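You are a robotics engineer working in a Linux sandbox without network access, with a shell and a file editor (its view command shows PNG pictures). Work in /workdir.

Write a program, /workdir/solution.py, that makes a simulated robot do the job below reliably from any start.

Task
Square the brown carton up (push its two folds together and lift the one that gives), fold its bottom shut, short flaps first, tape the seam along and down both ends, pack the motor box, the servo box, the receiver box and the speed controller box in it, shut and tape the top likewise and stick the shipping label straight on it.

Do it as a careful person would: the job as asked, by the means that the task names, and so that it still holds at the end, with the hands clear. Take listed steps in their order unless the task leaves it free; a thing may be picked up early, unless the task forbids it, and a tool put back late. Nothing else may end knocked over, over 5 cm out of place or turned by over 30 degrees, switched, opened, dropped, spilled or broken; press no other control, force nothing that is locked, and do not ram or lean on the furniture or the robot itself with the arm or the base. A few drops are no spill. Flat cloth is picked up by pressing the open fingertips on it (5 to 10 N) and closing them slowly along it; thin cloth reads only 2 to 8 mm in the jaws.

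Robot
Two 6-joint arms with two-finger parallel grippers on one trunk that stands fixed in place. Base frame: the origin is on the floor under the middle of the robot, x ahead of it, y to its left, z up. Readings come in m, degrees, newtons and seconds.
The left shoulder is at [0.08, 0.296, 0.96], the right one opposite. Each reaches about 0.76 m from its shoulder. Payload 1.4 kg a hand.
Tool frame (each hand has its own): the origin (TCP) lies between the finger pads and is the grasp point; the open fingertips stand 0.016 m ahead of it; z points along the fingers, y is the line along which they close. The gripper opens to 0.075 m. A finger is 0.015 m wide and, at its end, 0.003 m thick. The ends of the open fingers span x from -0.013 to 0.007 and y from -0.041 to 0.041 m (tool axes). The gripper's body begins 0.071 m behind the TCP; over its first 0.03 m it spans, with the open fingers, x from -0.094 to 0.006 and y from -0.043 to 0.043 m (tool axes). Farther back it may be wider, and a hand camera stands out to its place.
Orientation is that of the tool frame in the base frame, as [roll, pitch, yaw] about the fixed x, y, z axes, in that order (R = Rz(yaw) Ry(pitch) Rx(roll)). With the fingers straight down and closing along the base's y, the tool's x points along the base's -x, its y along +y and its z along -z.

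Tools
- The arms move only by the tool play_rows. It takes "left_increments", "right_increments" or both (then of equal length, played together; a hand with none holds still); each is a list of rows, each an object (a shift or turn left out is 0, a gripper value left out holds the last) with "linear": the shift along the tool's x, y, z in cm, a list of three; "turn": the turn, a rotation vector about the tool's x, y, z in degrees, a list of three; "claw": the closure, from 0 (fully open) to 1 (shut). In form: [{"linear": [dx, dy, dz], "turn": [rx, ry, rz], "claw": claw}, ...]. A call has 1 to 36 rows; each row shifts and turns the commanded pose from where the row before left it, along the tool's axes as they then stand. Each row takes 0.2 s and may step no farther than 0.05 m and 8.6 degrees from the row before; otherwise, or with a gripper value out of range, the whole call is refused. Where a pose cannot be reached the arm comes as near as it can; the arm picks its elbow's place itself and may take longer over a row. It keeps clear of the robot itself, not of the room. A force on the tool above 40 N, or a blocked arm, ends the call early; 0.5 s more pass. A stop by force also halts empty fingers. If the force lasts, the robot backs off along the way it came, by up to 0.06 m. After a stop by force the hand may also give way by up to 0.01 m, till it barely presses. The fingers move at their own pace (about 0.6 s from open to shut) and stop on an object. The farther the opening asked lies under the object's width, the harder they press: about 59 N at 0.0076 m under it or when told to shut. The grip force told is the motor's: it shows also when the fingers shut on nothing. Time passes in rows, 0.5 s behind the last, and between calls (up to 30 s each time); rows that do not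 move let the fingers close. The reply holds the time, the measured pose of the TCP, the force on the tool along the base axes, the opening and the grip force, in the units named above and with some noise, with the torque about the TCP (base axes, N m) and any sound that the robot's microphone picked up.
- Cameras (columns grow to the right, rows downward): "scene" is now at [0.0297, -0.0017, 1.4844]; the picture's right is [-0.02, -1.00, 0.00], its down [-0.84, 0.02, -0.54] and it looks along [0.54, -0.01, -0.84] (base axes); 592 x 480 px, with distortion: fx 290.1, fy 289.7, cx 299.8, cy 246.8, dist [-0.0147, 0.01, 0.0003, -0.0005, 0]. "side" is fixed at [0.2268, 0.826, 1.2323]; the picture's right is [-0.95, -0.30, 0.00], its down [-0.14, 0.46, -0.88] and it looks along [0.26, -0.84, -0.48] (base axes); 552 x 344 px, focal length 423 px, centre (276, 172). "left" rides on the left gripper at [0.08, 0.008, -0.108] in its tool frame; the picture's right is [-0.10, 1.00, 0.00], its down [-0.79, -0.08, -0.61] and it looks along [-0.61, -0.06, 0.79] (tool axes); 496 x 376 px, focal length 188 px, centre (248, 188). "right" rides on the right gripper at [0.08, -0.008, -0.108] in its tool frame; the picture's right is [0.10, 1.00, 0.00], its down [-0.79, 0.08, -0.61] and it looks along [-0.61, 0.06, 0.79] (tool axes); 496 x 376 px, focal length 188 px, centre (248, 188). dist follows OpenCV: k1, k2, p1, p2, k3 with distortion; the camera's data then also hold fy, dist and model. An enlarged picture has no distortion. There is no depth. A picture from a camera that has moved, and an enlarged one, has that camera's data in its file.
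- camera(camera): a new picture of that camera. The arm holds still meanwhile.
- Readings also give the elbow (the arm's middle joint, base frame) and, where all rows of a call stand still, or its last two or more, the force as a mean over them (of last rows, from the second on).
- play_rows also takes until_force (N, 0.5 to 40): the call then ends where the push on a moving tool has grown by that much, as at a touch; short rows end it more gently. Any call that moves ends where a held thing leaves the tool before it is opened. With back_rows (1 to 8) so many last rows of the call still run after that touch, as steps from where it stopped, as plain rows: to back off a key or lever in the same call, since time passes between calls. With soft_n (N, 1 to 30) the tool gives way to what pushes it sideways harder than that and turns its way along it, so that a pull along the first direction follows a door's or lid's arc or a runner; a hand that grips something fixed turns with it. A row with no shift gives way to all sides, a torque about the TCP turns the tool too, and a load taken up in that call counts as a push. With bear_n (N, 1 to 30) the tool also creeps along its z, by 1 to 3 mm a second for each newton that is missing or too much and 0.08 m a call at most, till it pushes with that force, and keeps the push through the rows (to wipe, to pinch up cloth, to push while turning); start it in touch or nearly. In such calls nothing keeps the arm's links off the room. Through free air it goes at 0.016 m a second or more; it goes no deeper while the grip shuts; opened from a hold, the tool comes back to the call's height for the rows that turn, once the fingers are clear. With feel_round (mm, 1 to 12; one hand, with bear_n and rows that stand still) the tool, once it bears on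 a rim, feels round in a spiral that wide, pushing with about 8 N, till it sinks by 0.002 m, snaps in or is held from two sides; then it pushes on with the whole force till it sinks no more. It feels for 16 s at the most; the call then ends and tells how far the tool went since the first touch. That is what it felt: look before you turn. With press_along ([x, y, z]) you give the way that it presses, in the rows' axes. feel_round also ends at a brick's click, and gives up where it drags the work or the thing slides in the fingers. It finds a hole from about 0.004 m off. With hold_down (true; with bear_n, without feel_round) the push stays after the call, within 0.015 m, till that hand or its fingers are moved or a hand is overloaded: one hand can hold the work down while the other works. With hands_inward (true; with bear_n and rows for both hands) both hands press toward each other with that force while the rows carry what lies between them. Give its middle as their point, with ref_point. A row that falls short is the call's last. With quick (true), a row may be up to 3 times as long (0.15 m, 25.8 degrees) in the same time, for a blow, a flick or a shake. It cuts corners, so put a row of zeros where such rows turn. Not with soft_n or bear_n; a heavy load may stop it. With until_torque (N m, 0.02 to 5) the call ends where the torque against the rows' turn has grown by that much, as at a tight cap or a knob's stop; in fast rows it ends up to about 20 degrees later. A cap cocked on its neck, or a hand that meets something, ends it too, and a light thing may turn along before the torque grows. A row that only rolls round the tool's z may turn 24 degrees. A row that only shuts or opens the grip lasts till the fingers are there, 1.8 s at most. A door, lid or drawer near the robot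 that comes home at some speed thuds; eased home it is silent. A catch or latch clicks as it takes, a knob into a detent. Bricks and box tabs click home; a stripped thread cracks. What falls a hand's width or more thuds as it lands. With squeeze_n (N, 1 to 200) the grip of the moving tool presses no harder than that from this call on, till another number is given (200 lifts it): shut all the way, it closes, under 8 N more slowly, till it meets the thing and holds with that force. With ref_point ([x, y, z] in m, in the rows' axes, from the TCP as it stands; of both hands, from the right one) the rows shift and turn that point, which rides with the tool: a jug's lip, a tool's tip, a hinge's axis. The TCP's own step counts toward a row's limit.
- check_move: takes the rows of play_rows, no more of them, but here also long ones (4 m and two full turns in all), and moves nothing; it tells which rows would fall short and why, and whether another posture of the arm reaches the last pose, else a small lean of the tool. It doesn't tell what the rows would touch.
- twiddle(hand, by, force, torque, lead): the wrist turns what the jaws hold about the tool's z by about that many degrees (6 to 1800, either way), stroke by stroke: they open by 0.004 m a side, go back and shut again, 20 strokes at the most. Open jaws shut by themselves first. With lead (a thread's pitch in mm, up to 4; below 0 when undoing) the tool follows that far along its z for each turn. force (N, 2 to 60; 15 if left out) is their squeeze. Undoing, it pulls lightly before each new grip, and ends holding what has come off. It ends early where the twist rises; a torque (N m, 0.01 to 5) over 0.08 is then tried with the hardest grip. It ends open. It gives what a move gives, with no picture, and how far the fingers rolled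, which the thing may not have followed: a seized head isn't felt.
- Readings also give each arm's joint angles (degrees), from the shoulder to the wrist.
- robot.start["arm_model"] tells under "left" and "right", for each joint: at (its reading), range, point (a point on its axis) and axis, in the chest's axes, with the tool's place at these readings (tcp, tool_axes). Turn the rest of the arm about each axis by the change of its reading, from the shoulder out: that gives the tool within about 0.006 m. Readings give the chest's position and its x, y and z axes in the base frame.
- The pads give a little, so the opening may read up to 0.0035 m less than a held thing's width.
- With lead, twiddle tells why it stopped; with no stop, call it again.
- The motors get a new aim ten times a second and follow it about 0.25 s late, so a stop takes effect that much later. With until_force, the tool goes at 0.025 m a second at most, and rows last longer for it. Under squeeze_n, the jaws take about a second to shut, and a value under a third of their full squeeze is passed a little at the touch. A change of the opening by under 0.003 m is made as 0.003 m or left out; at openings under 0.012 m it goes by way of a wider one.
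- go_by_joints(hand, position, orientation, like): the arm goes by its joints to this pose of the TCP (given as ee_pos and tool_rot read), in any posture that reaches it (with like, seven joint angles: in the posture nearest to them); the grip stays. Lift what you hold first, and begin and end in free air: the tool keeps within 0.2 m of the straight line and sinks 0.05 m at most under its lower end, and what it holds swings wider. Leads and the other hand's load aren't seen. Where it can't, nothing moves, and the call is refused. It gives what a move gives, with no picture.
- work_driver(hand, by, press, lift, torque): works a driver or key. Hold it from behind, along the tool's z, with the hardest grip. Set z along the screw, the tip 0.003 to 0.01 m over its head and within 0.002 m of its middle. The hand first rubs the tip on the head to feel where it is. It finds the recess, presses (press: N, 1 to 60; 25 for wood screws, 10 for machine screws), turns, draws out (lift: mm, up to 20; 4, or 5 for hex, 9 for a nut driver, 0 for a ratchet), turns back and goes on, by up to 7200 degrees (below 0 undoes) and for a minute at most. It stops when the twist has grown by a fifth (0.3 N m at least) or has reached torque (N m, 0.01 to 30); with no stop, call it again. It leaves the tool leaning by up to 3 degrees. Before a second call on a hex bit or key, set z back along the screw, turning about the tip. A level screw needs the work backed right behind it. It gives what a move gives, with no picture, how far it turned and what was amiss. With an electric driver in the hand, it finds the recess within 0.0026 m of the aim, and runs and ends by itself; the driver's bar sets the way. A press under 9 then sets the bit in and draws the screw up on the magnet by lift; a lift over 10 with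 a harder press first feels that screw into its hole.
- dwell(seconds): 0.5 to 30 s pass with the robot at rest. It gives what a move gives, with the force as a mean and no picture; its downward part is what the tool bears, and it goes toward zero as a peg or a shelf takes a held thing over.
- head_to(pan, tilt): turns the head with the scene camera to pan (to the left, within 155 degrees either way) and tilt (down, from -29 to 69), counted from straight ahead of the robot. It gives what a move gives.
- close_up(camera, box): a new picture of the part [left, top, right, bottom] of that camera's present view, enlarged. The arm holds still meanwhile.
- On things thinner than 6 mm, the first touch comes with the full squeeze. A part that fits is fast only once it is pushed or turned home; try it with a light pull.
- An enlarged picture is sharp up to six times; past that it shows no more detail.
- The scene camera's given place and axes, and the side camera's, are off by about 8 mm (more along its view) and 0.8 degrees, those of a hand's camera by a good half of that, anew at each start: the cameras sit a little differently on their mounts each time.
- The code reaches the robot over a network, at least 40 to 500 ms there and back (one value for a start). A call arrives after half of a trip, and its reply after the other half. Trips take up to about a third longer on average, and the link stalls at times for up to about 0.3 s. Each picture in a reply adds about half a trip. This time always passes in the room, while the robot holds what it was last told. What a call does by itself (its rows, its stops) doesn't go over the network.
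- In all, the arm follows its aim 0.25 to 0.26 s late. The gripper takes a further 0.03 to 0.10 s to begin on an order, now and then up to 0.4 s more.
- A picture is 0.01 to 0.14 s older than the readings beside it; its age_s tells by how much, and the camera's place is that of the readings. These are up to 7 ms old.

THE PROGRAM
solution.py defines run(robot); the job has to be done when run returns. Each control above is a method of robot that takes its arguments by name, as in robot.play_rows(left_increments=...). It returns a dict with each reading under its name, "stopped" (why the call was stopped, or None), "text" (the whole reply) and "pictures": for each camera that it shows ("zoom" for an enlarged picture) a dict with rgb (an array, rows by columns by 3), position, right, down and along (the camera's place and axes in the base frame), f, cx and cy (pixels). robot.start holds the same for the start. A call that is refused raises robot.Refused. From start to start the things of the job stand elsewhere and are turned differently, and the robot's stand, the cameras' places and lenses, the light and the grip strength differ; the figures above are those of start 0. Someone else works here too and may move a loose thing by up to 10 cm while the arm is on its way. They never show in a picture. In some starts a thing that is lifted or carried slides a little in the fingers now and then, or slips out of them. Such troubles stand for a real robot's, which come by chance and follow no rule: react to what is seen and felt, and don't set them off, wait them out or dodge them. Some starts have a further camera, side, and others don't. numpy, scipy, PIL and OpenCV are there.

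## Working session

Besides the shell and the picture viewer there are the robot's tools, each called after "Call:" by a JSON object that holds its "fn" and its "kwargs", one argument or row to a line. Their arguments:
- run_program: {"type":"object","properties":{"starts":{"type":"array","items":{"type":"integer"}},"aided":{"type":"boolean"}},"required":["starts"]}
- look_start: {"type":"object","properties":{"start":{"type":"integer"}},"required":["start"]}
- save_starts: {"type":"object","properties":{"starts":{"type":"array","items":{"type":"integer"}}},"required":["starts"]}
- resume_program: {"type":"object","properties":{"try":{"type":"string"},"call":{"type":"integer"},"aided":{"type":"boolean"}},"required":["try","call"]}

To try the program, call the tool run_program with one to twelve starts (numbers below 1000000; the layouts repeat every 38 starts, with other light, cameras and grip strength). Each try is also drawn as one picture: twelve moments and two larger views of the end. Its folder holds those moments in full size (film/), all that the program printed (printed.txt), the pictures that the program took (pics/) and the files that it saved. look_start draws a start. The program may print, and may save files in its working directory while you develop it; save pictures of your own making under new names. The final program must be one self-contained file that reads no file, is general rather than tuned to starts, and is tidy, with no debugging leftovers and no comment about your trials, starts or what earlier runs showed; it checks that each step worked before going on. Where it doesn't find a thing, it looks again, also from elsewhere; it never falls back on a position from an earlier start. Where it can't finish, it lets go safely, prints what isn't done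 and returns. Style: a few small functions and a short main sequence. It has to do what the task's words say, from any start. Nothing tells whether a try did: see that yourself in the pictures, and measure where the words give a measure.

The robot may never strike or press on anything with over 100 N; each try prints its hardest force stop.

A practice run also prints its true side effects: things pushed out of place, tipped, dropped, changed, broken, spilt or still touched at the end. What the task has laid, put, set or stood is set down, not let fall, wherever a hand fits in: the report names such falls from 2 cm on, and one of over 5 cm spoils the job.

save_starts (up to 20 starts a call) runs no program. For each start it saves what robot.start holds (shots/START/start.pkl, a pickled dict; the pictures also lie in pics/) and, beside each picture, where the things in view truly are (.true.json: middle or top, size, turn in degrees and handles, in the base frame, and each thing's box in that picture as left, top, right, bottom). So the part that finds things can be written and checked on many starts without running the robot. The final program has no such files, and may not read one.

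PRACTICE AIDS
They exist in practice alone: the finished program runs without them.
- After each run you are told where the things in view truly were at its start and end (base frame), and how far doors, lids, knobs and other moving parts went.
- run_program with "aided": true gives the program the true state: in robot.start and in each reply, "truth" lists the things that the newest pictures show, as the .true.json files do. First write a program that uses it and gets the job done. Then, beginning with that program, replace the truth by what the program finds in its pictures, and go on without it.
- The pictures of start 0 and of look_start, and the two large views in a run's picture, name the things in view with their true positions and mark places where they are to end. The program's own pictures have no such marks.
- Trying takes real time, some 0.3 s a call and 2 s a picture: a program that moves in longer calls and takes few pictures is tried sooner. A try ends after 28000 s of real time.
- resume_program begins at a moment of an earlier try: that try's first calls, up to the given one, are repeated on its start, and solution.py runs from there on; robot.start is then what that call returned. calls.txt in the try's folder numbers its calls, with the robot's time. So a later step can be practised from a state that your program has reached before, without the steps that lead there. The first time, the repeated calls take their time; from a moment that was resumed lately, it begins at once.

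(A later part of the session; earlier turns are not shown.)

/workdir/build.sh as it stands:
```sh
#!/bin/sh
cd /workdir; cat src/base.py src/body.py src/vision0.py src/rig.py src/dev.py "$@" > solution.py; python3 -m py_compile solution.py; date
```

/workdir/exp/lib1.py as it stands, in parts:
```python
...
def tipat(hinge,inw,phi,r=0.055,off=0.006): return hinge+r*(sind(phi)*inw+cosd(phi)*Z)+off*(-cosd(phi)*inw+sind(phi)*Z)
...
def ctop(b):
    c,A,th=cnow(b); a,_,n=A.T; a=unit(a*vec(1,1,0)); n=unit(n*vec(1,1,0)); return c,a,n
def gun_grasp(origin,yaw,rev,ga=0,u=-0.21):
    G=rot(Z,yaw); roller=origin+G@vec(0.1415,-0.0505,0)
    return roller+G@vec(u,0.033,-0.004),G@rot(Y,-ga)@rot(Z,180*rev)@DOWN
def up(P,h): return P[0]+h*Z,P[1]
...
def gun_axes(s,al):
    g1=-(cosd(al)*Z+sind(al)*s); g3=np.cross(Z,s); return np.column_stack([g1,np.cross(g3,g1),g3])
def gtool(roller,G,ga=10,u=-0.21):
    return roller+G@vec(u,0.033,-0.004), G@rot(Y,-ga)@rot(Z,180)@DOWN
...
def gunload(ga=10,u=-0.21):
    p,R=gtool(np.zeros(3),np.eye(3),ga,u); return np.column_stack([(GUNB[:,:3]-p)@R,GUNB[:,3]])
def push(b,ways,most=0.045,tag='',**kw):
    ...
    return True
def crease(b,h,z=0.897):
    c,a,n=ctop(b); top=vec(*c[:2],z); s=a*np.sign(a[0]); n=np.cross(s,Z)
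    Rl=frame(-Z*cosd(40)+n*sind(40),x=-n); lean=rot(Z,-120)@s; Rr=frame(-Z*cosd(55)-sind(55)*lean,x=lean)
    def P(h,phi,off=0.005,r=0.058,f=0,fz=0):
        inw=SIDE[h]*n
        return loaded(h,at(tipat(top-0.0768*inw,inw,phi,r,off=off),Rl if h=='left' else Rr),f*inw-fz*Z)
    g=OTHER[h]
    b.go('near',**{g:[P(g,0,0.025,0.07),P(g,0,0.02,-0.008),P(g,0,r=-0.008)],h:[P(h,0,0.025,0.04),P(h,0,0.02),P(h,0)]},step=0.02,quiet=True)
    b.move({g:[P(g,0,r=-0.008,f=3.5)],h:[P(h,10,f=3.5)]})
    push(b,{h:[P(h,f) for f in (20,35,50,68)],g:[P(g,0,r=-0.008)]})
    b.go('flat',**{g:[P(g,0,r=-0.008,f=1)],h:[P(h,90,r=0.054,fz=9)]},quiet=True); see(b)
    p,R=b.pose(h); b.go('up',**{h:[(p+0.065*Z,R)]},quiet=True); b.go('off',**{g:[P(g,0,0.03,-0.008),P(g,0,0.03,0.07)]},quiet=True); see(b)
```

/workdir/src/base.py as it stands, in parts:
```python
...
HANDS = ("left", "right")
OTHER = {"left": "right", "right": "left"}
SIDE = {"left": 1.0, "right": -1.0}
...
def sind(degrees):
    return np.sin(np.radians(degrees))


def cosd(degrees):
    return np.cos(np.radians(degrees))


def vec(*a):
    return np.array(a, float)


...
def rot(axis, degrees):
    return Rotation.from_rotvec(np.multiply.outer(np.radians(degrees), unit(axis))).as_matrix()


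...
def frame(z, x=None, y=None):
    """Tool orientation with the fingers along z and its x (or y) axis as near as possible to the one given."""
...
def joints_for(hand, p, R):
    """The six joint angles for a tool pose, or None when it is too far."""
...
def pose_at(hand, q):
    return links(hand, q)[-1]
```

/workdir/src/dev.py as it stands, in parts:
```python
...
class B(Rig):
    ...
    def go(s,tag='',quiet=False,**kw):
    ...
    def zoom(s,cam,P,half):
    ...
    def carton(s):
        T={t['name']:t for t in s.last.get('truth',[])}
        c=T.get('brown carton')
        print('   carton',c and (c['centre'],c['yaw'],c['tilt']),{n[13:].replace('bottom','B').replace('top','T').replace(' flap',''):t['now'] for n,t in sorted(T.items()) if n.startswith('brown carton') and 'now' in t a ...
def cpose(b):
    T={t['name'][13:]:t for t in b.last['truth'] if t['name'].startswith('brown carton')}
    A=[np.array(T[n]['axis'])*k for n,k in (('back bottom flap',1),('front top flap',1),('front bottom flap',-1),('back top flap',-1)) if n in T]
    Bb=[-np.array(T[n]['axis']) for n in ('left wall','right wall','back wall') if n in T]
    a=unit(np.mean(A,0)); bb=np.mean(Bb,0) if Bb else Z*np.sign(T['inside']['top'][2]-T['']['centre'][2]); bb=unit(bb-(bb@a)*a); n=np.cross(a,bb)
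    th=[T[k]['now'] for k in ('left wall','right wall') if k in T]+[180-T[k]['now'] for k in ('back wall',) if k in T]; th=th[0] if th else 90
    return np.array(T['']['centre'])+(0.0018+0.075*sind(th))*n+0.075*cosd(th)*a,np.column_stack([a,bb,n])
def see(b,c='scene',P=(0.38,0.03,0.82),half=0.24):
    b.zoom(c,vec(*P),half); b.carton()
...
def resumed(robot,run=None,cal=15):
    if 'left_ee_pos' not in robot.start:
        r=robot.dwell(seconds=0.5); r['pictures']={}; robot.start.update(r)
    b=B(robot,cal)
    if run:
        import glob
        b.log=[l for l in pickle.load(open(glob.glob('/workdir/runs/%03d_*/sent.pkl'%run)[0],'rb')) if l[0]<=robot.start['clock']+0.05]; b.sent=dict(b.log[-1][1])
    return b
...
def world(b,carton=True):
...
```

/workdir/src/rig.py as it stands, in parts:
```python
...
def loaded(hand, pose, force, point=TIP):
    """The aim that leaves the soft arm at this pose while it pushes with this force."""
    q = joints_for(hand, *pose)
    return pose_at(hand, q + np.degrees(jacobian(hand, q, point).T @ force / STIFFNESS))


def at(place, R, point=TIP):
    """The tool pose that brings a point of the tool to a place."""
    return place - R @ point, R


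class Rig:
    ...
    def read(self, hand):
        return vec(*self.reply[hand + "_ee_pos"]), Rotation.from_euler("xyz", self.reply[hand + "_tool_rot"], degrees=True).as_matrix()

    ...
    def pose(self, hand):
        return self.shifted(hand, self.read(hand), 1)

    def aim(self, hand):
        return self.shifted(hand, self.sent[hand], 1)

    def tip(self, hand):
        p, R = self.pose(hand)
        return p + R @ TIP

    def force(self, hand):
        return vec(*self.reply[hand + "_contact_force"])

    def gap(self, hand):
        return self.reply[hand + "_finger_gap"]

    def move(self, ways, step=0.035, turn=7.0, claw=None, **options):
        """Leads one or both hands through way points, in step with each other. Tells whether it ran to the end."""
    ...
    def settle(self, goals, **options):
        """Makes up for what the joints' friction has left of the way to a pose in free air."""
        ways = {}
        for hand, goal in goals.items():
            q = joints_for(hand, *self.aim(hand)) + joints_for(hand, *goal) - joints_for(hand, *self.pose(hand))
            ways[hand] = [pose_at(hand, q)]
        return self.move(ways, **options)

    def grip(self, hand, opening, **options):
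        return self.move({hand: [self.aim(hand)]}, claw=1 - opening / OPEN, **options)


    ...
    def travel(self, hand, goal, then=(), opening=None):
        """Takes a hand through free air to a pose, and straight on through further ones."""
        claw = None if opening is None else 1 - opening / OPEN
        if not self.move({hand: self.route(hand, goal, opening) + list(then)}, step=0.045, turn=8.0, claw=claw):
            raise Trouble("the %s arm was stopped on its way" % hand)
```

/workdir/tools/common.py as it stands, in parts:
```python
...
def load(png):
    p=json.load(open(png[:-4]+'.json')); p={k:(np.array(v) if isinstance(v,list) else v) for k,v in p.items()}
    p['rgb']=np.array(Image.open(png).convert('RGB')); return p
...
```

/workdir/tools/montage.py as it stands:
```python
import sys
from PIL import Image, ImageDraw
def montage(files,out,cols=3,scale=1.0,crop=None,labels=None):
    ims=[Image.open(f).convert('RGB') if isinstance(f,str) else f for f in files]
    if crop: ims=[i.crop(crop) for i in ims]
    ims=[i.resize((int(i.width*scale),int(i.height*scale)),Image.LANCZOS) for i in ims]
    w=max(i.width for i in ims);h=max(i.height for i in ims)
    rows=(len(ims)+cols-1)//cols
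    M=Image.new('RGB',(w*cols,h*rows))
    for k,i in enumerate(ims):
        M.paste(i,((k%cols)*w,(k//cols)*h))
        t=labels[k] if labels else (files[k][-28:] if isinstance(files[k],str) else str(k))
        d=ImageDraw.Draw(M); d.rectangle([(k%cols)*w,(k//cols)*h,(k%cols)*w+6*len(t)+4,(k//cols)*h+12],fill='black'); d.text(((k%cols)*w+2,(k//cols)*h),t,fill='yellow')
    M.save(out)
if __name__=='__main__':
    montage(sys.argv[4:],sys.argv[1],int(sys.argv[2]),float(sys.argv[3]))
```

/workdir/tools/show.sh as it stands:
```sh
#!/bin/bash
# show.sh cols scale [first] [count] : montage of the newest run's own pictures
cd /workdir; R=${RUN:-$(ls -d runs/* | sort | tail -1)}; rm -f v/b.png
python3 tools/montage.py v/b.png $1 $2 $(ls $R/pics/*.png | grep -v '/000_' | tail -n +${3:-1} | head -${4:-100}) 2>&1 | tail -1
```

View /workdir/v/b.png

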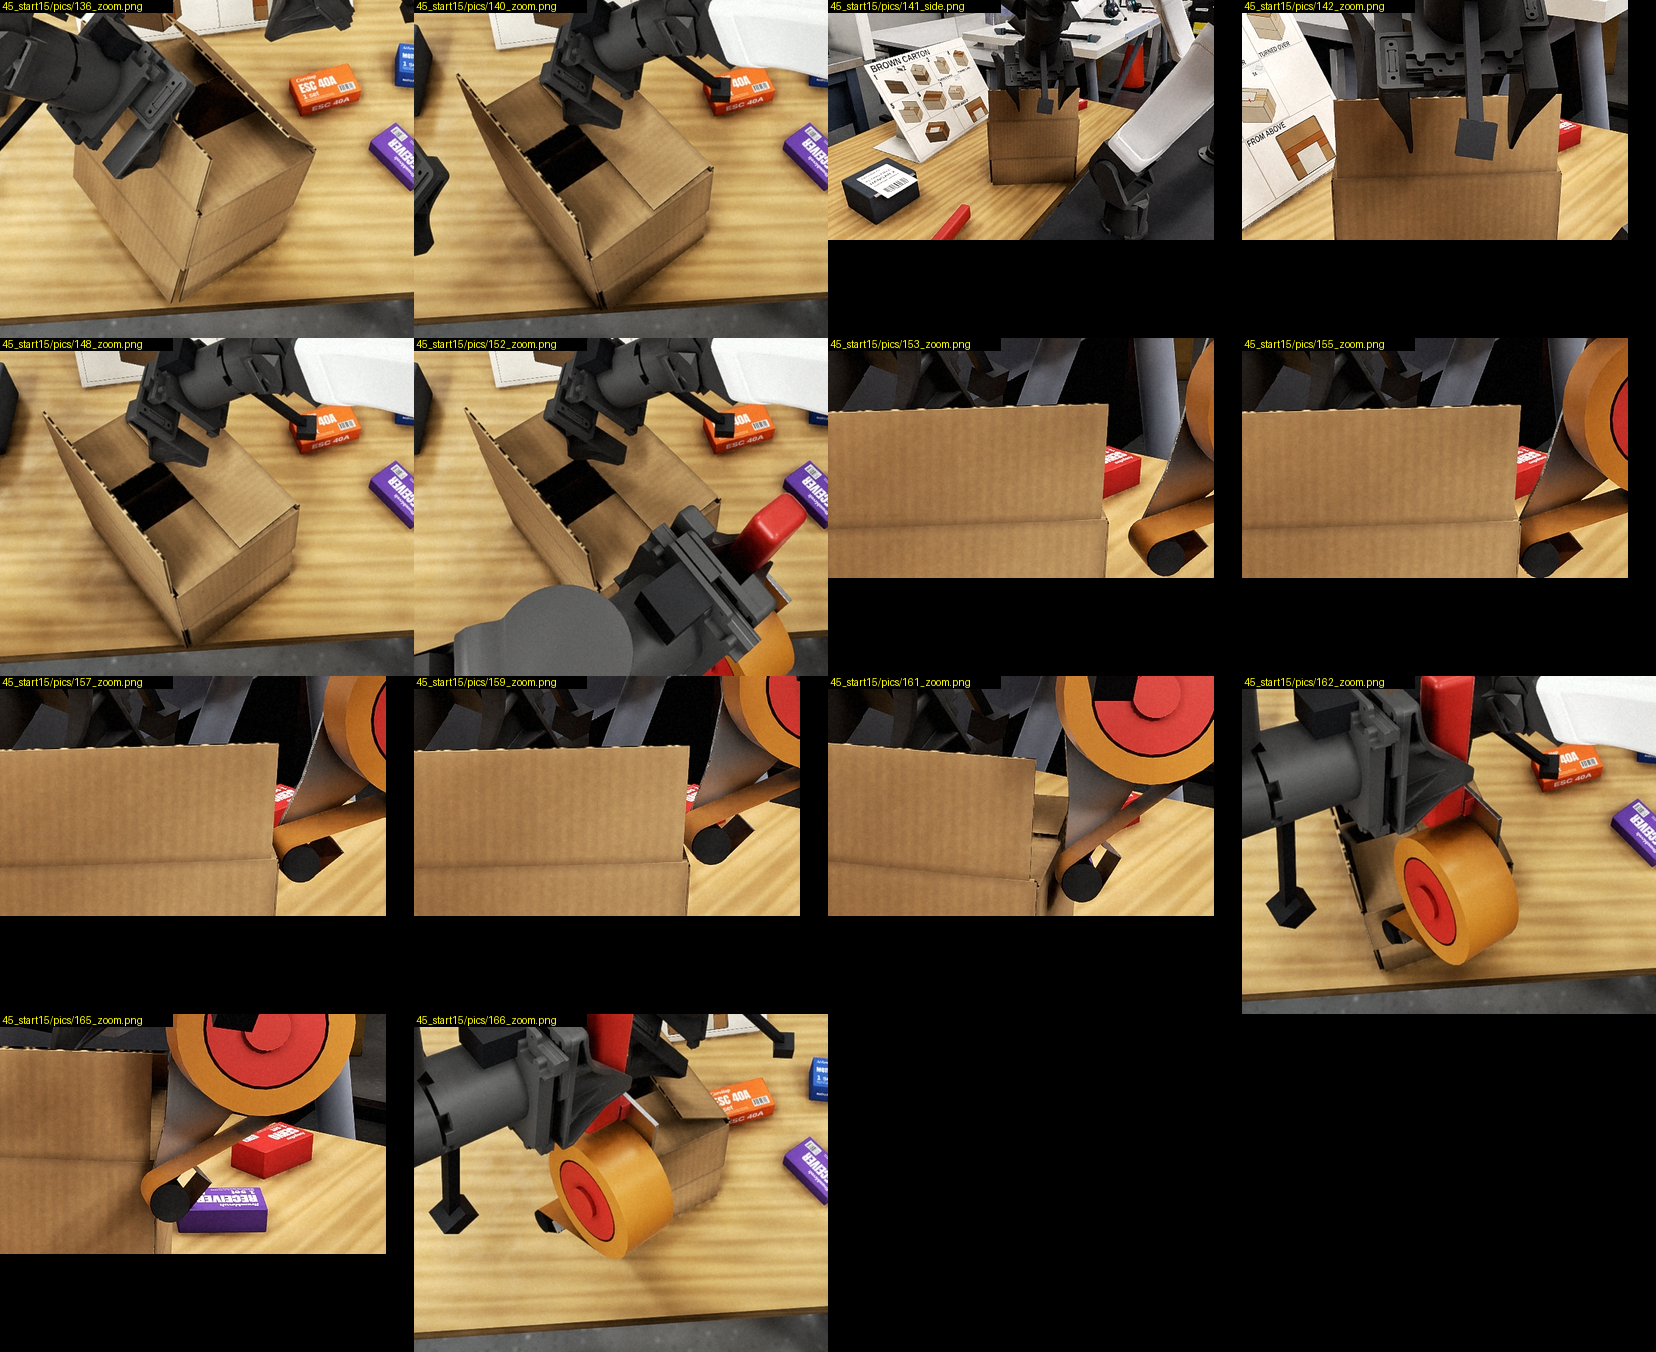

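```bash
cd /workdir; cat >> exp/lib1.py <<'EOF'
def crease2(b,z=0.897):
    c,a,n=ctop(b); top=vec(*c[:2],z); s=a*np.sign(a[0]); n=np.cross(s,Z)
    Rl=frame(-Z*cosd(40)+n*sind(40),x=-n); lean=rot(Z,-120)@s; Rr=frame(-Z*cosd(55)-sind(55)*lean,x=lean)
    def P(h,x,z,f=0,fz=0):
        inw=SIDE[h]*n
        return loaded(h,at(top+(x-0.0768)*inw+z*Z,Rl if h=='left' else Rr),f*inw-fz*Z)
    ARC=((0.008,0.060,3.5,0),(0.024,0.057,5.5,1),(0.038,0.047,5,3),(0.049,0.029,3,4.5),(0.055,0.005,0,7))
    b.go('near',left=[P('left',-0.025,0.07),P('left',-0.02,0.03),P('left',-0.005,0.03)],right=[P('right',-0.025,0.07),P('right',-0.02,0.06),P('right',-0.005,0.06)],step=0.02,quiet=True)
    b.go('one',right=[P('right',*k) for k in ARC]+[P('right',0.055,0.005,0,12)],left=[P('left',0.0,0.03,k[2]) for k in ARC[:-1]]+[P('left',-0.005,0.03),P('left',-0.012,0.03)],step=0.04); see(b)
    b.go('slide',left=[P('left',-0.012,0.06),P('left',-0.005,0.06)],quiet=True)
    b.go('two',left=[P('left',*k) for k in ARC],right=[P('right',0.055,0.005,0.8*k[2],12) for k in ARC],step=0.04); see(b)
    b.go('ease',right=[P('right',0.055,0.005,0,7)],quiet=True); b.robot.dwell(seconds=8)
    b.go('up',**{h:[up(b.pose(h),0.065)] for h in HANDS},quiet=True); see(b)
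EOF
cat > exp/e23.py <<'EOF'
def run(robot):
    b=resumed(robot,40)
    see(b); world(b); o,gy=vec(0.332,0.463,0.749),102
    b.things['gun']=[(o,rot(Z,gy),vec(0.155,0.065,0.03))]
    crease2(b)
    c,a,n=ctop(b); top=vec(*c[:2],0.897); s=-a; print('top',top,a)
    p,R=b.aim('left'); b.go('off',left=[(p+0.02*Z-0.16*n,R)],quiet=True)
    lean=rot(Z,-138)@s; Rh=frame(-Z*cosd(52)-sind(52)*lean,x=lean)
    H=lambda z,f=0: loaded('right',at(top+0.055*s+(z+0.007)*Z,Rh),-f*Z)
    b.go('over',right=[H(0.08),H(0.055)],claw=0,quiet=True); b.go('hold',right=[H(0.025,5),H(0,15)],step=0.02); see(b); b.zoom('side',top,0.2)
    del b.things['carton']; b.things['carton']=[(c-0.038*Z,cpose(b)[1],vec(0.109,0.09,0.0785))]
    G=gun_grasp(o,gy,1,10); b.travel('left',up(G,0.07),opening=0.06); del b.things['gun']
    b.go('down',left=[G],step=0.02,quiet=True); b.grip('left',0); print(b.gap('left'))
    b.go('lift',left=[up(G,0.1)],step=0.02,quiet=True); see(b)
    c,a,n=ctop(b); top=vec(*c[:2],0.897); s=-a; print('top',top,a)
    b.load['left']=gunload(); T=top+0.002*Z
    b.travel('left',gtool(T-0.14*s-0.04*Z,gun_axes(s,-8))); b.settle({'left':gtool(T-0.14*s-0.04*Z,gun_axes(s,-8))})
    see(b); b.zoom('side',top-0.06*s,0.13)
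    off=joints_for('left',*b.aim('left'))-joints_for('left',*b.pose('left')); print(off)
    p,R=gtool(np.zeros(3),np.eye(3)); RO=-p@R
    def L(d,dz,al,F=0*Z): return pose_at('left',off+joints_for('left',*loaded('left',gtool(T+d*s+dz*Z,gun_axes(s,al)),F,RO)))
    def rep(tag):
        p,R=b.pose('left'); q=p+R@RO-T; print(tag,'roller',(1000*vec(q@s,q@n,q[2])).round(1),b.force('left'),b.force('right')); b.zoom('side',top-0.06*s,0.13); b.carton()
    b.move({'left':[L(-0.116,-0.04,-8,4*s)]},step=0.008); rep('wall')
    b.move({'left':[L(-0.116,-0.01,-8,4*s),L(-0.116,0.02,-8,2*s)]},step=0.008); rep('up')
    b.move({'left':[L(-0.105,0.025,-8),L(-0.085,0.016,-6,-3*Z)]},step=0.008); rep('corner')
    b.move({'left':[L(-0.02,0.016,0,-3*Z)]},step=0.01); rep('top'); see(b)
    p,R=b.pose('right'); b.go('lift',right=[(p+0.04*Z,R),(p+0.04*Z+0.08*n,R)]); rep('free'); see(b)
EOF
./build.sh exp/lib1.py exp/e23.py
```

```text
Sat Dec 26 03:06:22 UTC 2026
```

Call:
{"fn": "resume_program", "kwargs": {
  "try": "runs/040_start15",
  "call": 81,
  "aided": true
}}

```text
start 15: the program ran to its end; ended at 271 s after 39 calls; force stops 0; side effects: spares gun is still touched; picture: runs/046_start15/film.png
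truly, at the start (base frame, m): brown carton middle [0.373, 0.127, 0.722], turned -94.0 degrees; motor box middle [0.569, -0.27, 0.739], turned -101.0 degrees; brown carton inside top [0.328, 0.13, 0.798], turned -94.0 degrees; servo box middle [0.447, -0.374, 0.735], turned 75.0 degrees; receiver box middle [0.429, -0.224, 0.732], turned 34.0 degrees; speed controller box middle [0.54, -0.132, 0.734], turned -75.0 degrees; shipping label middle [0.555, 0.377, 0.795], turned -91.0 degrees; brown carton left wall middle [0.375, 0.157, 0.728], turned to 2.0 degrees (shut 90.0, open 0.0); brown carton left bottom flap middle [0.29, 0.162, 0.728], turned to 0.0 degrees (shut 90.0, open 0.0); brown carton front bottom flap middle [0.284, 0.133, 0.722], turned to 0.0 degrees (shut 90.0, open 0.0); brown carton left top flap middle [0.46, 0.152, 0.728], turned to 0.0 degrees (shut 90.0, open 0.0); brown carton front top flap middle [0.462, 0.122, 0.722], turned to 0.0 degrees (shut 90.0, open 0.0); brown carton back wall middle [0.364, -0.022, 0.731], turned to 178.0 degrees (shut 90.0, open 0.0); brown carton back bottom flap middle [0.275, -0.017, 0.731], turned to 0.0 degrees (shut 90.0, open 0.0); brown carton back top flap middle [0.452, -0.028, 0.731], turned to 0.0 degrees (shut 90.0, open 0.0); brown carton right wall middle [0.362, -0.053, 0.724], turned to 2.0 degrees (shut 90.0, open 0.0)
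truly, at the end (base frame, m): brown carton middle [0.373, 0.053, 0.846], turned -138.0 degrees; motor box middle [0.569, -0.27, 0.739], turned -101.0 degrees; brown carton inside top [0.424, -0.004, 0.891], turned -138.0 degrees; servo box middle [0.447, -0.374, 0.735], turned 75.0 degrees; receiver box middle [0.429, -0.224, 0.732], turned 34.0 degrees; speed controller box middle [0.54, -0.132, 0.734], turned -75.0 degrees; shipping label middle [0.555, 0.377, 0.795], turned -91.0 degrees; brown carton back bottom flap middle [0.445, -0.038, 0.901], turned to 83.6 degrees (shut 90.0, open 0.0); red tape gun middle [0.347, -0.034, 1.054], turned -73.0 degrees; brown carton left bottom flap middle [0.472, 0.041, 0.894], turned to 89.0 degrees (shut 90.0, open 0.0); brown carton back wall middle [0.471, -0.066, 0.846], turned to 92.6 degrees (shut 90.0, open 0.0); brown carton right bottom flap middle [0.372, -0.053, 0.894], turned to 89.5 degrees (shut 90.0, open 0.0); brown carton left wall middle [0.502, 0.065, 0.846], turned to 87.4 degrees (shut 90.0, open 0.0); brown carton front bottom flap middle [0.374, 0.053, 0.935], turned to 0.9 degrees (shut 90.0, open 0.0); brown carton right wall middle [0.342, -0.078, 0.846], turned to 87.4 degrees (shut 90.0, open 0.0); brown carton back top flap middle [0.469, -0.064, 0.758], turned to 3.1 degrees (shut 90.0, open 0.0)
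truly, parts that move: brown carton left wall turns from 90 (shut) to 0 (open) degrees: 2 at the start, 2 to 87.6 on the way, 87.4 at the end; brown carton left bottom flap turns from 90 (shut) to 0 (open) degrees: 0 at the start, 0 to 90.4 on the way, 89 at the end; brown carton front bottom flap turns from 90 (shut) to 0 (open) degrees: 0 at the start, -1.4 to 8.3 on the way, 0.9 at the end; brown carton left top flap turns from 90 (shut) to 0 (open) degrees: 0 at the start, 0 to 1.1 on the way, 1.1 at the end; brown carton front top flap turns from 90 (shut) to 0 (open) degrees: 0 at the start, -2.8 to 1.2 on the way, -1.1 at the end; brown carton back wall turns from 90 (shut) to 0 (open) degrees: 178 at the start, 92.4 to 178 on the way, 92.6 at the end; brown carton back bottom flap turns from 90 (shut) to 0 (open) degrees: 0 at the start, -5.2 to 90.4 on the way, 83.6 at the end; brown carton back top flap turns from 90 (shut) to 0 (open) degrees: 0 at the start, 0 to 7.9 on the way, 3.1 at the end
13.6 17.1] rot [ 5.2 -2.   2. ] F [-2.0, -1.7, 11.8] gap 0.0 
   carton ([0.373, 0.081, 0.846], -145.0, 90) {'back B': 90.3, 'back T': 7.7, 'front B': 8.3, 'front T': -2.8, 'left B': 90.1, 'left wall': 87.4, 'right B': 90.4, 'right wall': 87.4}
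   carton ([0.373, 0.08, 0.846], -145.0, 90) {'back B': 53.1, 'back T': 1.9, 'left B': 89.9, 'left wall': 87.4, 'right B': 90.1, 'right wall': 87.4}
top [0.4149 0.0156 0.897 ] [-0.8131 -0.5822  0.    ]
hold r t=237.3 at [0.4603 0.027  0.9088] err [25.4 19.  30.4] rot [ 5.8 -9.1  2.2] F [-2.2, -0.4, 13.3] gap 0.075 
   carton ([0.373, 0.08, 0.846], -145.0, 90) {'back B': 90.3, 'left B': 90.0, 'left wall': 87.4, 'right B': 90.1, 'right wall': 87.4}
0.0218
   carton ([0.373, 0.08, 0.846], -145.0, 90) {'back B': 90.3, 'left B': 90.0, 'left wall': 87.4, 'right B': 90.1, 'right wall': 87.4}
top [0.4149 0.0156 0.897 ] [-0.8131 -0.5822  0.    ]
   carton ([0.37, 0.064, 0.847], -140.0, 90) {'back B': 90.3, 'left B': 90.0, 'left wall': 87.4, 'right B': 90.1, 'right wall': 87.4}
[ 0.562   0.6524 -0.6415 -4.7769  0.7877  0.0382]
wall roller [-114.1    1.1  -40.8] [-2.4 -5.6 -3.1] [-1.5 -1.1 12.3]
   carton ([0.374, 0.073, 0.848], -142.0, 90) {'back B': 90.3, 'left B': 90.0, 'left wall': 87.4, 'right B': 90.1, 'right wall': 87.4}
up roller [-105.6    0.7   19.5] [ 0.   1.4 -7.3] [-1.8 -1.5 12.7]
   carton ([0.372, 0.072, 0.846], -143.0, 90) {'back B': 90.3, 'left B': 90.0, 'left wall': 87.4, 'right B': 90.1, 'right wall': 87.4}
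corner roller [-86.1  -4.3   8.6] [ 0.6 -4.   1.6] [-0.5 -0.4 12. ]
   carton ([0.373, 0.071, 0.846], -143.0, 90) {'back B': 90.3, 'left B': 90.0, 'left wall': 87.4, 'right B': 90.8, 'right wall': 87.4}
top roller [-24.5  -5.9   5.9] [-3.7  0.9 -7.2] [-1.3 -0.5 12.5]
   carton ([0.374, 0.07, 0.846], -143.0, 90) {'back B': 90.4, 'left B': 90.4, 'left wall': 87.4, 'right B': 92.3, 'right wall': 87.4}
   carton ([0.374, 0.07, 0.846], -143.0, 90) {'back B': 90.4, 'left B': 90.4, 'left wall': 87.4, 'right B': 92.3, 'right wall': 87.4}
lift r t=269.9 at [ 0.5078 -0.0383  0.9504] err [-0.1 -0.6  1.8] rot [-0.4 -0.4 -0.3] F [-7.7, -1.7, -2.3] gap 0.075 
free roller [-27.1   4.5  13.3] [-0.6 -1.2 -3.3] [-7.7 -1.7 -2.3]
   carton ([0.373, 0.053, 0.846], -138.0, 90) {'back B': 83.6, 'back T': 3.2, 'left B': 89.0, 'left wall': 87.4, 'right B': 89.5, 'right wall': 87.4}
   carton ([0.373, 0.053, 0.846], -138.0, 90) {'back B': 83.6, 'back T': 3.2, 'left B': 89.0, 'left wall': 87.4, 'right B': 89.5, 'right wall': 87.4}
```

```bash
cd /workdir; cat runs/046_start15/printed.txt | head -10 | cut -c1-220; tools/show.sh 4 0.7 3 16
```

```text
   carton ([0.354, 0.112, 0.846], -145.0, 90) {'back B': -5.2, 'left B': 87.1, 'left wall': 87.6, 'right B': 89.1, 'right wall': 87.6}
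one l t=216.0 at [0.3373 0.1328 0.9371] err [-0.   2.3 -0.2] rot [-0.  -0.1  0.1] F [4.1, -3.1, 1.1] gap 0.0747 
one r t=216.0 at [0.4112 0.0143 0.9109] err [10.5 18.1 24.4] rot [ 6.6 -4.   2.5] F [-2.9, -0.7, 13.9] gap 0.0 
   carton ([0.352, 0.116, 0.846], -145.0, 90) {'back B': 90.3, 'left B': 90.2, 'left wall': 87.5, 'right B': 90.5, 'right wall': 87.5}
two l t=219.5 at [0.3612 0.0885 0.9017] err [-2.   2.9  0.9] rot [ 0.1  0.  -0.2] F [-1.0, 3.7, 7.3] gap 0.0747 
two r t=219.5 at [0.4048 0.0099 0.9037] err [ 4.2 13.6 17.1] rot [ 5.2 -2.   2. ] F [-2.0, -1.7, 11.8] gap 0.0 
   carton ([0.373, 0.081, 0.846], -145.0, 90) {'back B': 90.3, 'back T': 7.7, 'front B': 8.3, 'front T': -2.8, 'left B': 90.1, 'left wall': 87.4, 'right B': 90.4, 'right wall': 87.4}
   carton ([0.373, 0.08, 0.846], -145.0, 90) {'back B': 53.1, 'back T': 1.9, 'left B': 89.9, 'left wall': 87.4, 'right B': 90.1, 'right wall': 87.4}
top [0.4149 0.0156 0.897 ] [-0.8131 -0.5822  0.    ]
hold r t=237.3 at [0.4603 0.027  0.9088] err [25.4 19.  30.4] rot [ 5.8 -9.1  2.2] F [-2.2, -0.4, 13.3] gap 0.075 
```

View /workdir/v/b.png

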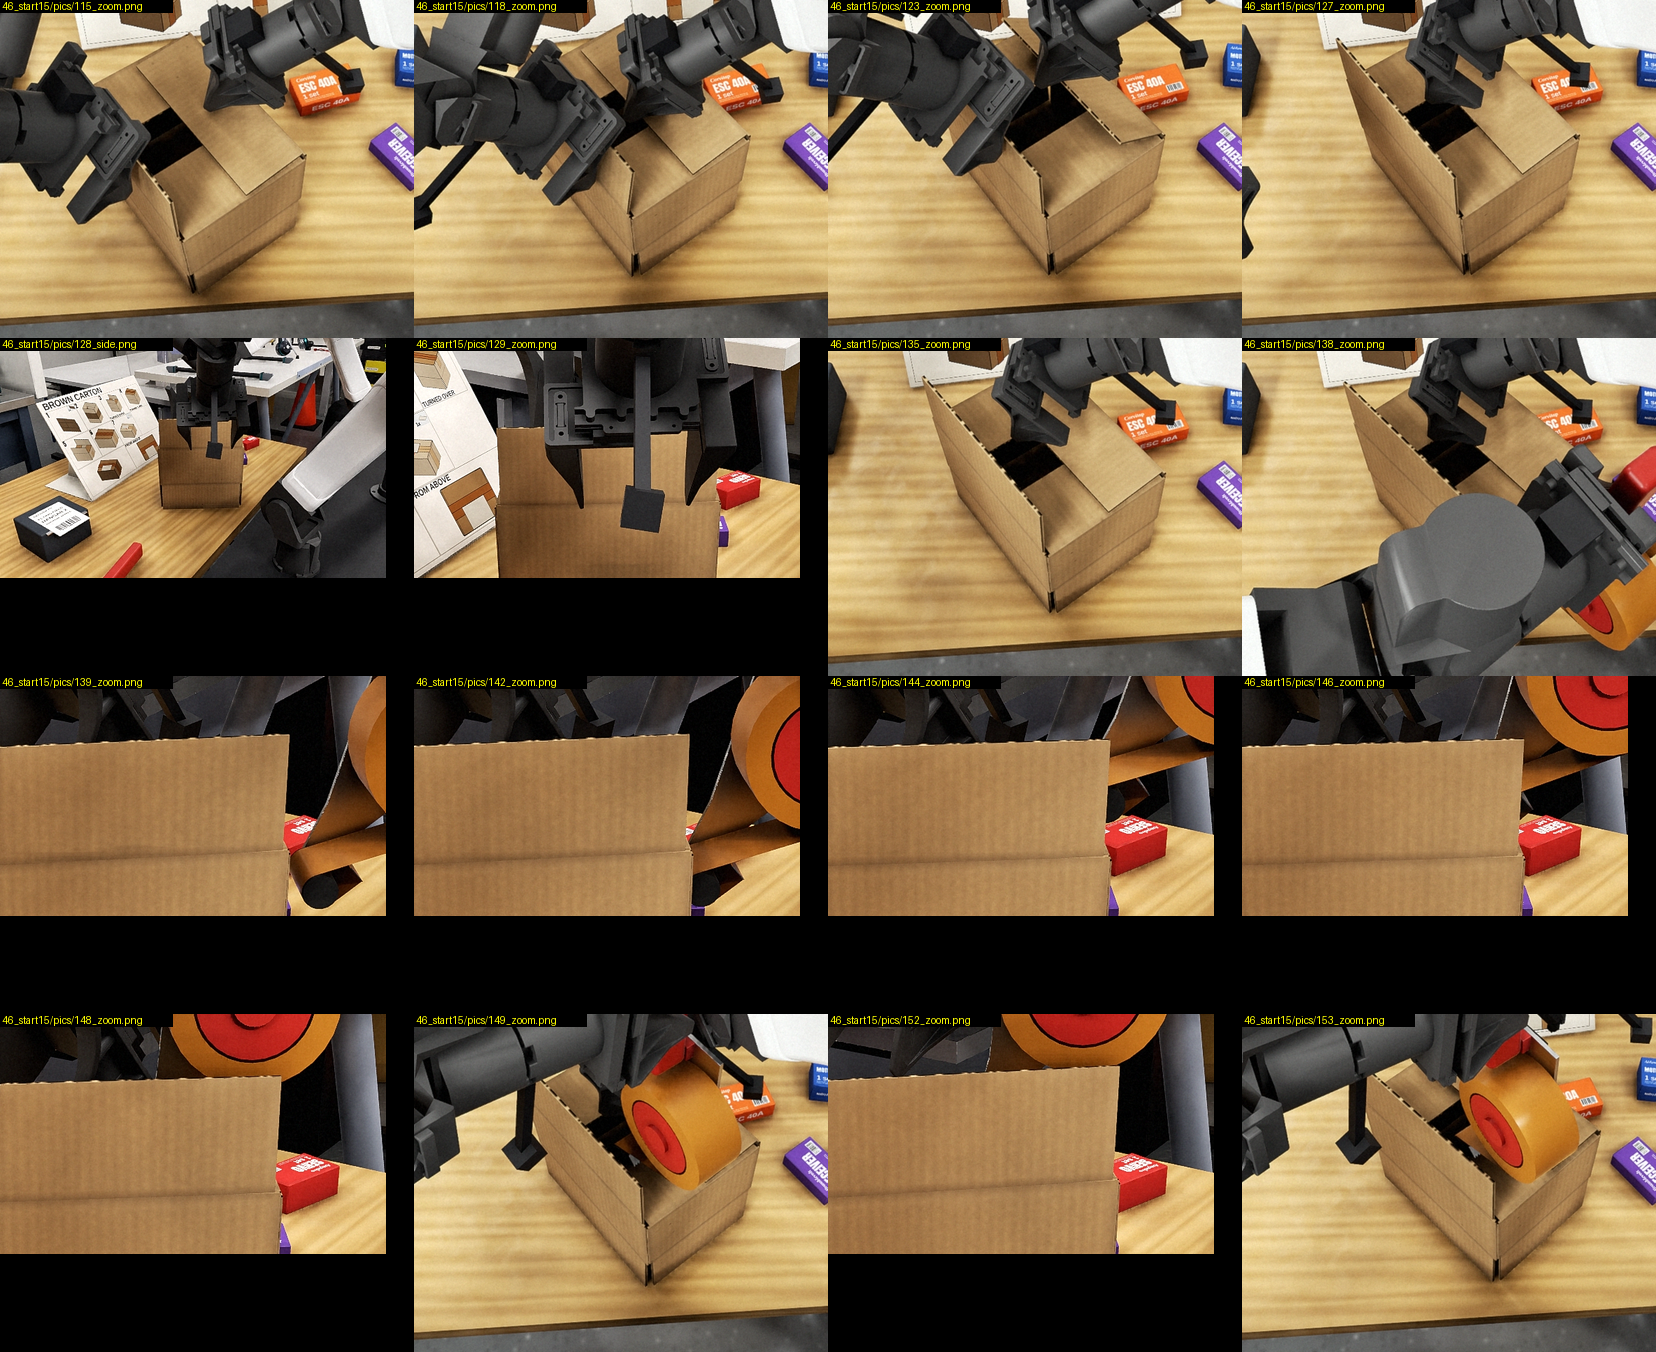

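```bash
cd /workdir; sed -n '82,100p' runs/045_start15/calls.txt; cat > exp/e24.py <<'EOF'
def run(robot):
    b=resumed(robot,45)
    see(b); world(b)
    c,a,n=ctop(b); top=vec(*c[:2],0.897); s=-a; print('top',top,a)
    Rl=frame(-Z*cosd(40)+n*sind(40),x=-n); lean=rot(Z,-120)@s; Rr=frame(-Z*cosd(55)-sind(55)*lean,x=lean)
    def P(h,d,z,f=0):
        inw=SIDE[h]*n
        return loaded(h,at(top-0.0768*inw+z*Z+d*inw,Rl if h=='left' else Rr),f*inw)
    b.go('near',left=[P('left',-0.02,0.06)],right=[P('right',-0.025,0.07),P('right',-0.02,-0.008)],quiet=True)
    for x,f in ((-0.005,0),(0,2),(0.004,4),(0.008,6),(0.012,8),(0.016,10),(0.02,12)):
        b.go('near',left=[P('left',x,0.06,f)],right=[P('right',-0.005,-0.008,f)],step=0.01,quiet=True)
        print(f,[vec(1000*((b.tip(h)-top)@n*SIDE[h]+0.0768),1000*(b.tip(h)[2]-0.897),b.force(h)@n,b.force(h)[2]).round(1) for h in HANDS]); see(b,half=0.17,P=top)
EOF
./build.sh exp/lib1.py exp/e24.py
```

```text
82 211.5 s camera
83 212.0 s close_up
84 214.5 s play_rows
85 215.6 s play_rows
86 216.6 s play_rows
87 217.7 s play_rows
88 218.7 s play_rows
89 219.8 s play_rows
90 221.0 s play_rows
91 221.3 s close_up
92 222.9 s play_rows
93 224.5 s play_rows
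94 224.8 s close_up
95 227.7 s play_rows
96 228.8 s play_rows
97 229.8 s play_rows
98 230.8 s play_rows
99 231.9 s play_rows
100 232.9 s play_rows
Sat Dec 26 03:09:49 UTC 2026
```

Call:
{"fn": "resume_program", "kwargs": {
  "try": "runs/045_start15",
  "call": 94,
  "aided": true
}}

```text
start 15: the program ran to its end; ended at 240 s after 17 calls; force stops 0; side effects: spares carton back is still touched; spares carton front bottom is still touched; picture: runs/047_start15/film.png
truly, at the start (base frame, m): brown carton middle [0.373, 0.127, 0.722], turned -94.0 degrees; motor box middle [0.569, -0.27, 0.739], turned -101.0 degrees; brown carton inside top [0.328, 0.13, 0.798], turned -94.0 degrees; servo box middle [0.447, -0.374, 0.735], turned 75.0 degrees; receiver box middle [0.429, -0.224, 0.732], turned 34.0 degrees; speed controller box middle [0.54, -0.132, 0.734], turned -75.0 degrees; shipping label middle [0.555, 0.377, 0.795], turned -91.0 degrees; brown carton left wall middle [0.375, 0.157, 0.728], turned to 2.0 degrees (shut 90.0, open 0.0); brown carton left bottom flap middle [0.29, 0.162, 0.728], turned to 0.0 degrees (shut 90.0, open 0.0); brown carton front bottom flap middle [0.284, 0.133, 0.722], turned to 0.0 degrees (shut 90.0, open 0.0); brown carton left top flap middle [0.46, 0.152, 0.728], turned to 0.0 degrees (shut 90.0, open 0.0); brown carton front top flap middle [0.462, 0.122, 0.722], turned to 0.0 degrees (shut 90.0, open 0.0); brown carton back wall middle [0.364, -0.022, 0.731], turned to 178.0 degrees (shut 90.0, open 0.0); brown carton back bottom flap middle [0.275, -0.017, 0.731], turned to 0.0 degrees (shut 90.0, open 0.0); brown carton back top flap middle [0.452, -0.028, 0.731], turned to 0.0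 degrees (shut 90.0, open 0.0); brown carton right wall middle [0.362, -0.053, 0.724], turned to 2.0 degrees (shut 90.0, open 0.0)
truly, at the end (base frame, m): brown carton middle [0.344, 0.126, 0.873], turned -144.0 degrees; motor box middle [0.569, -0.27, 0.739], turned -101.0 degrees; brown carton inside top [0.393, 0.059, 0.903], turned -144.0 degrees; servo box middle [0.447, -0.374, 0.735], turned 75.0 degrees; receiver box middle [0.429, -0.224, 0.732], turned 34.0 degrees; speed controller box middle [0.54, -0.132, 0.734], turned -75.0 degrees; shipping label middle [0.555, 0.377, 0.795], turned -91.0 degrees; brown carton front bottom flap middle [0.365, 0.098, 0.951], turned to 31.6 degrees (shut 90.0, open 0.0); brown carton back bottom flap middle [0.42, 0.011, 0.926], turned to 46.5 degrees (shut 90.0, open 0.0); brown carton back wall middle [0.428, 0.001, 0.845], turned to 92.6 degrees (shut 90.0, open 0.0); brown carton right bottom flap middle [0.337, 0.015, 0.905], turned to 89.1 degrees (shut 90.0, open 0.0); brown carton left bottom flap middle [0.446, 0.098, 0.906], turned to 88.3 degrees (shut 90.0, open 0.0); brown carton right wall middle [0.3, 0.0, 0.859], turned to 87.4 degrees (shut 90.0, open 0.0); brown carton back top flap middle [0.419, 0.013, 0.757], turned to -1.8 degrees (shut 90.0, open 0.0); brown carton left wall middle [0.472, 0.126, 0.859], turned to 87.4 degrees (shut 90.0, open 0.0); brown carton right top flap middle [0.29, 0.013, 0.776], turned to -0.0 degrees (shut 90.0, open 0.0)
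truly, parts that move: brown carton left wall turns from 90 (shut) to 0 (open) degrees: 2 at the start, 2 to 87.6 on the way, 87.4 at the end; brown carton left bottom flap turns from 90 (shut) to 0 (open) degrees: 0 at the start, 0 to 90.1 on the way, 88.3 at the end; brown carton front bottom flap turns from 90 (shut) to 0 (open) degrees: 0 at the start, -1.4 to 31.6 on the way, 31.6 at the end; brown carton left top flap turns from 90 (shut) to 0 (open) degrees: 0 at the start, 0 to 0 on the way, 0 at the end; brown carton front top flap turns from 90 (shut) to 0 (open) degrees: 0 at the start, 0 to 3.2 on the way, 1 at the end; brown carton back wall turns from 90 (shut) to 0 (open) degrees: 178 at the start, 92.4 to 178 on the way, 92.6 at the end; brown carton back bottom flap turns from 90 (shut) to 0 (open) degrees: 0 at the start, -5.2 to 90.3 on the way, 46.5 at the end; brown carton back top flap turns from 90 (shut) to 0 (open) degrees: 0 at the start, -1.8 to 2.3 on the way, -1.8 at the end
   carton ([0.354, 0.115, 0.846], -144.0, 90) {'back B': 46.6, 'back T': 1.9, 'left B': 87.9, 'left wall': 87.4, 'right B': 89.3, 'right wall': 87.4}
top [0.3959 0.0506 0.897 ] [-0.8131 -0.5822  0.    ]
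0 [array([-8.3, 59.2, -2.5, -1.1]), array([-6.4, -7. ,  1.7,  0.4])]
   carton ([0.354, 0.115, 0.846], -144.0, 90) {'back B': 46.6, 'back T': 1.9, 'left B': 87.9, 'left wall': 87.4, 'right B': 89.3, 'right wall': 87.4}
2 [array([ 0.9, 61.7, -4.5, -3.4]), array([-4. , -5.7,  4.4, -1.4])]
   carton ([0.353, 0.115, 0.847], -144.0, 90) {'back B': 46.6, 'front B': 1.7, 'left B': 87.9, 'left wall': 87.4, 'right B': 89.3, 'right wall': 87.4}
4 [array([ 6.3, 62.7, -4.7, -1.9]), array([-2.6, -5.5,  2. ,  0.7])]
   carton ([0.353, 0.116, 0.848], -144.0, 91) {'back B': 46.6, 'front B': 6.1, 'left B': 87.9, 'left wall': 87.4, 'right B': 89.3, 'right wall': 87.4}
6 [array([13.7, 65. , -5.5, -0.3]), array([-2.8, -6.5,  5. ,  0. ])]
   carton ([0.353, 0.115, 0.85], -144.0, 91) {'back B': 46.6, 'front B': 10.5, 'left B': 87.9, 'left wall': 87.4, 'right B': 89.3, 'right wall': 87.4}
8 [array([22.7, 69. , -9.2, -0.5]), array([-1.5, -6.3,  4.6, -2. ])]
   carton ([0.352, 0.116, 0.85], -144.0, 91) {'back B': 46.6, 'front B': 17.1, 'left B': 87.9, 'left wall': 87.4, 'right B': 89.1, 'right wall': 87.4}
10 [array([34.7, 75.6, -5.7,  2.5]), array([ 2.4, -5.5,  6.4, -0.3])]
   carton ([0.348, 0.12, 0.858], -144.0, 94) {'back B': 46.6, 'front B': 25.5, 'left B': 88.2, 'left wall': 87.4, 'right B': 89.1, 'right wall': 87.4}
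12 [array([46.2, 81. , -8.7,  0.5]), array([ 6.9, -4.6,  8.2, -2.2])]
   carton ([0.344, 0.126, 0.873], -144.0, 101) {'back B': 46.5, 'back T': -1.8, 'front B': 31.5, 'left B': 88.3, 'left wall': 87.4, 'right B': 89.1, 'right wall': 87.4}
```

```bash
cd /workdir; python3 - <<'EOF'
s=open('exp/lib1.py').read()
i=s.index('def crease(b,h'); s=s[:i]+'''def crease(b,h,rb,z=0.897):
    c,a,n=ctop(b); top=vec(*c[:2],z); s=a*np.sign(a[0]); n=np.cross(s,Z)
    Rl=frame(-Z*cosd(40)+n*sind(40),x=-n); lean=rot(Z,-120)@s; Rr=frame(-Z*cosd(55)-sind(55)*lean,x=lean)
    def P(h,phi,off=0.005,r=0.061,f=0,fz=0):
        inw=SIDE[h]*n
        return loaded(h,at(tipat(top-0.0768*inw,inw,phi,r,off=off),Rl if h=='left' else Rr),f*inw-fz*Z)
    g=OTHER[h]
    b.go('near',**{g:[P(g,0,0.025,0.07),P(g,0,0.02,rb),P(g,0,r=rb)],h:[P(h,0,0.025,0.07),P(h,0,0.02),P(h,0)]},step=0.02,quiet=True)
    b.move({g:[P(g,0,r=rb,f=4)],h:[P(h,10,f=5)]})
    push(b,{h:[P(h,f) for f in (22,36,52)],g:[P(g,0,r=rb)]},tag=h)
    b.go('flat',**{g:[P(g,0,r=rb,f=2),P(g,0,r=rb)],h:[P(h,70,r=0.057,f=3,fz=5),P(h,90,r=0.054,fz=8)]},quiet=True); see(b)
    b.robot.dwell(seconds=5)
    p,R=b.pose(h); b.go('up',**{h:[(p+0.065*Z,R)]},quiet=True); b.go('off',**{g:[P(g,0,0.03,rb),P(g,0,0.03,0.07)]},quiet=True); see(b)
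'''
open('exp/lib1.py','w').write(s)
s=open('exp/e23.py').read()
s=s.replace("crease2(b)","crease(b,'left',0.028); crease(b,'right',-0.008)")
open('exp/e23.py','w').write(s)
EOF
./build.sh exp/lib1.py exp/e23.py
```

```text
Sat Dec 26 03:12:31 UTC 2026
```

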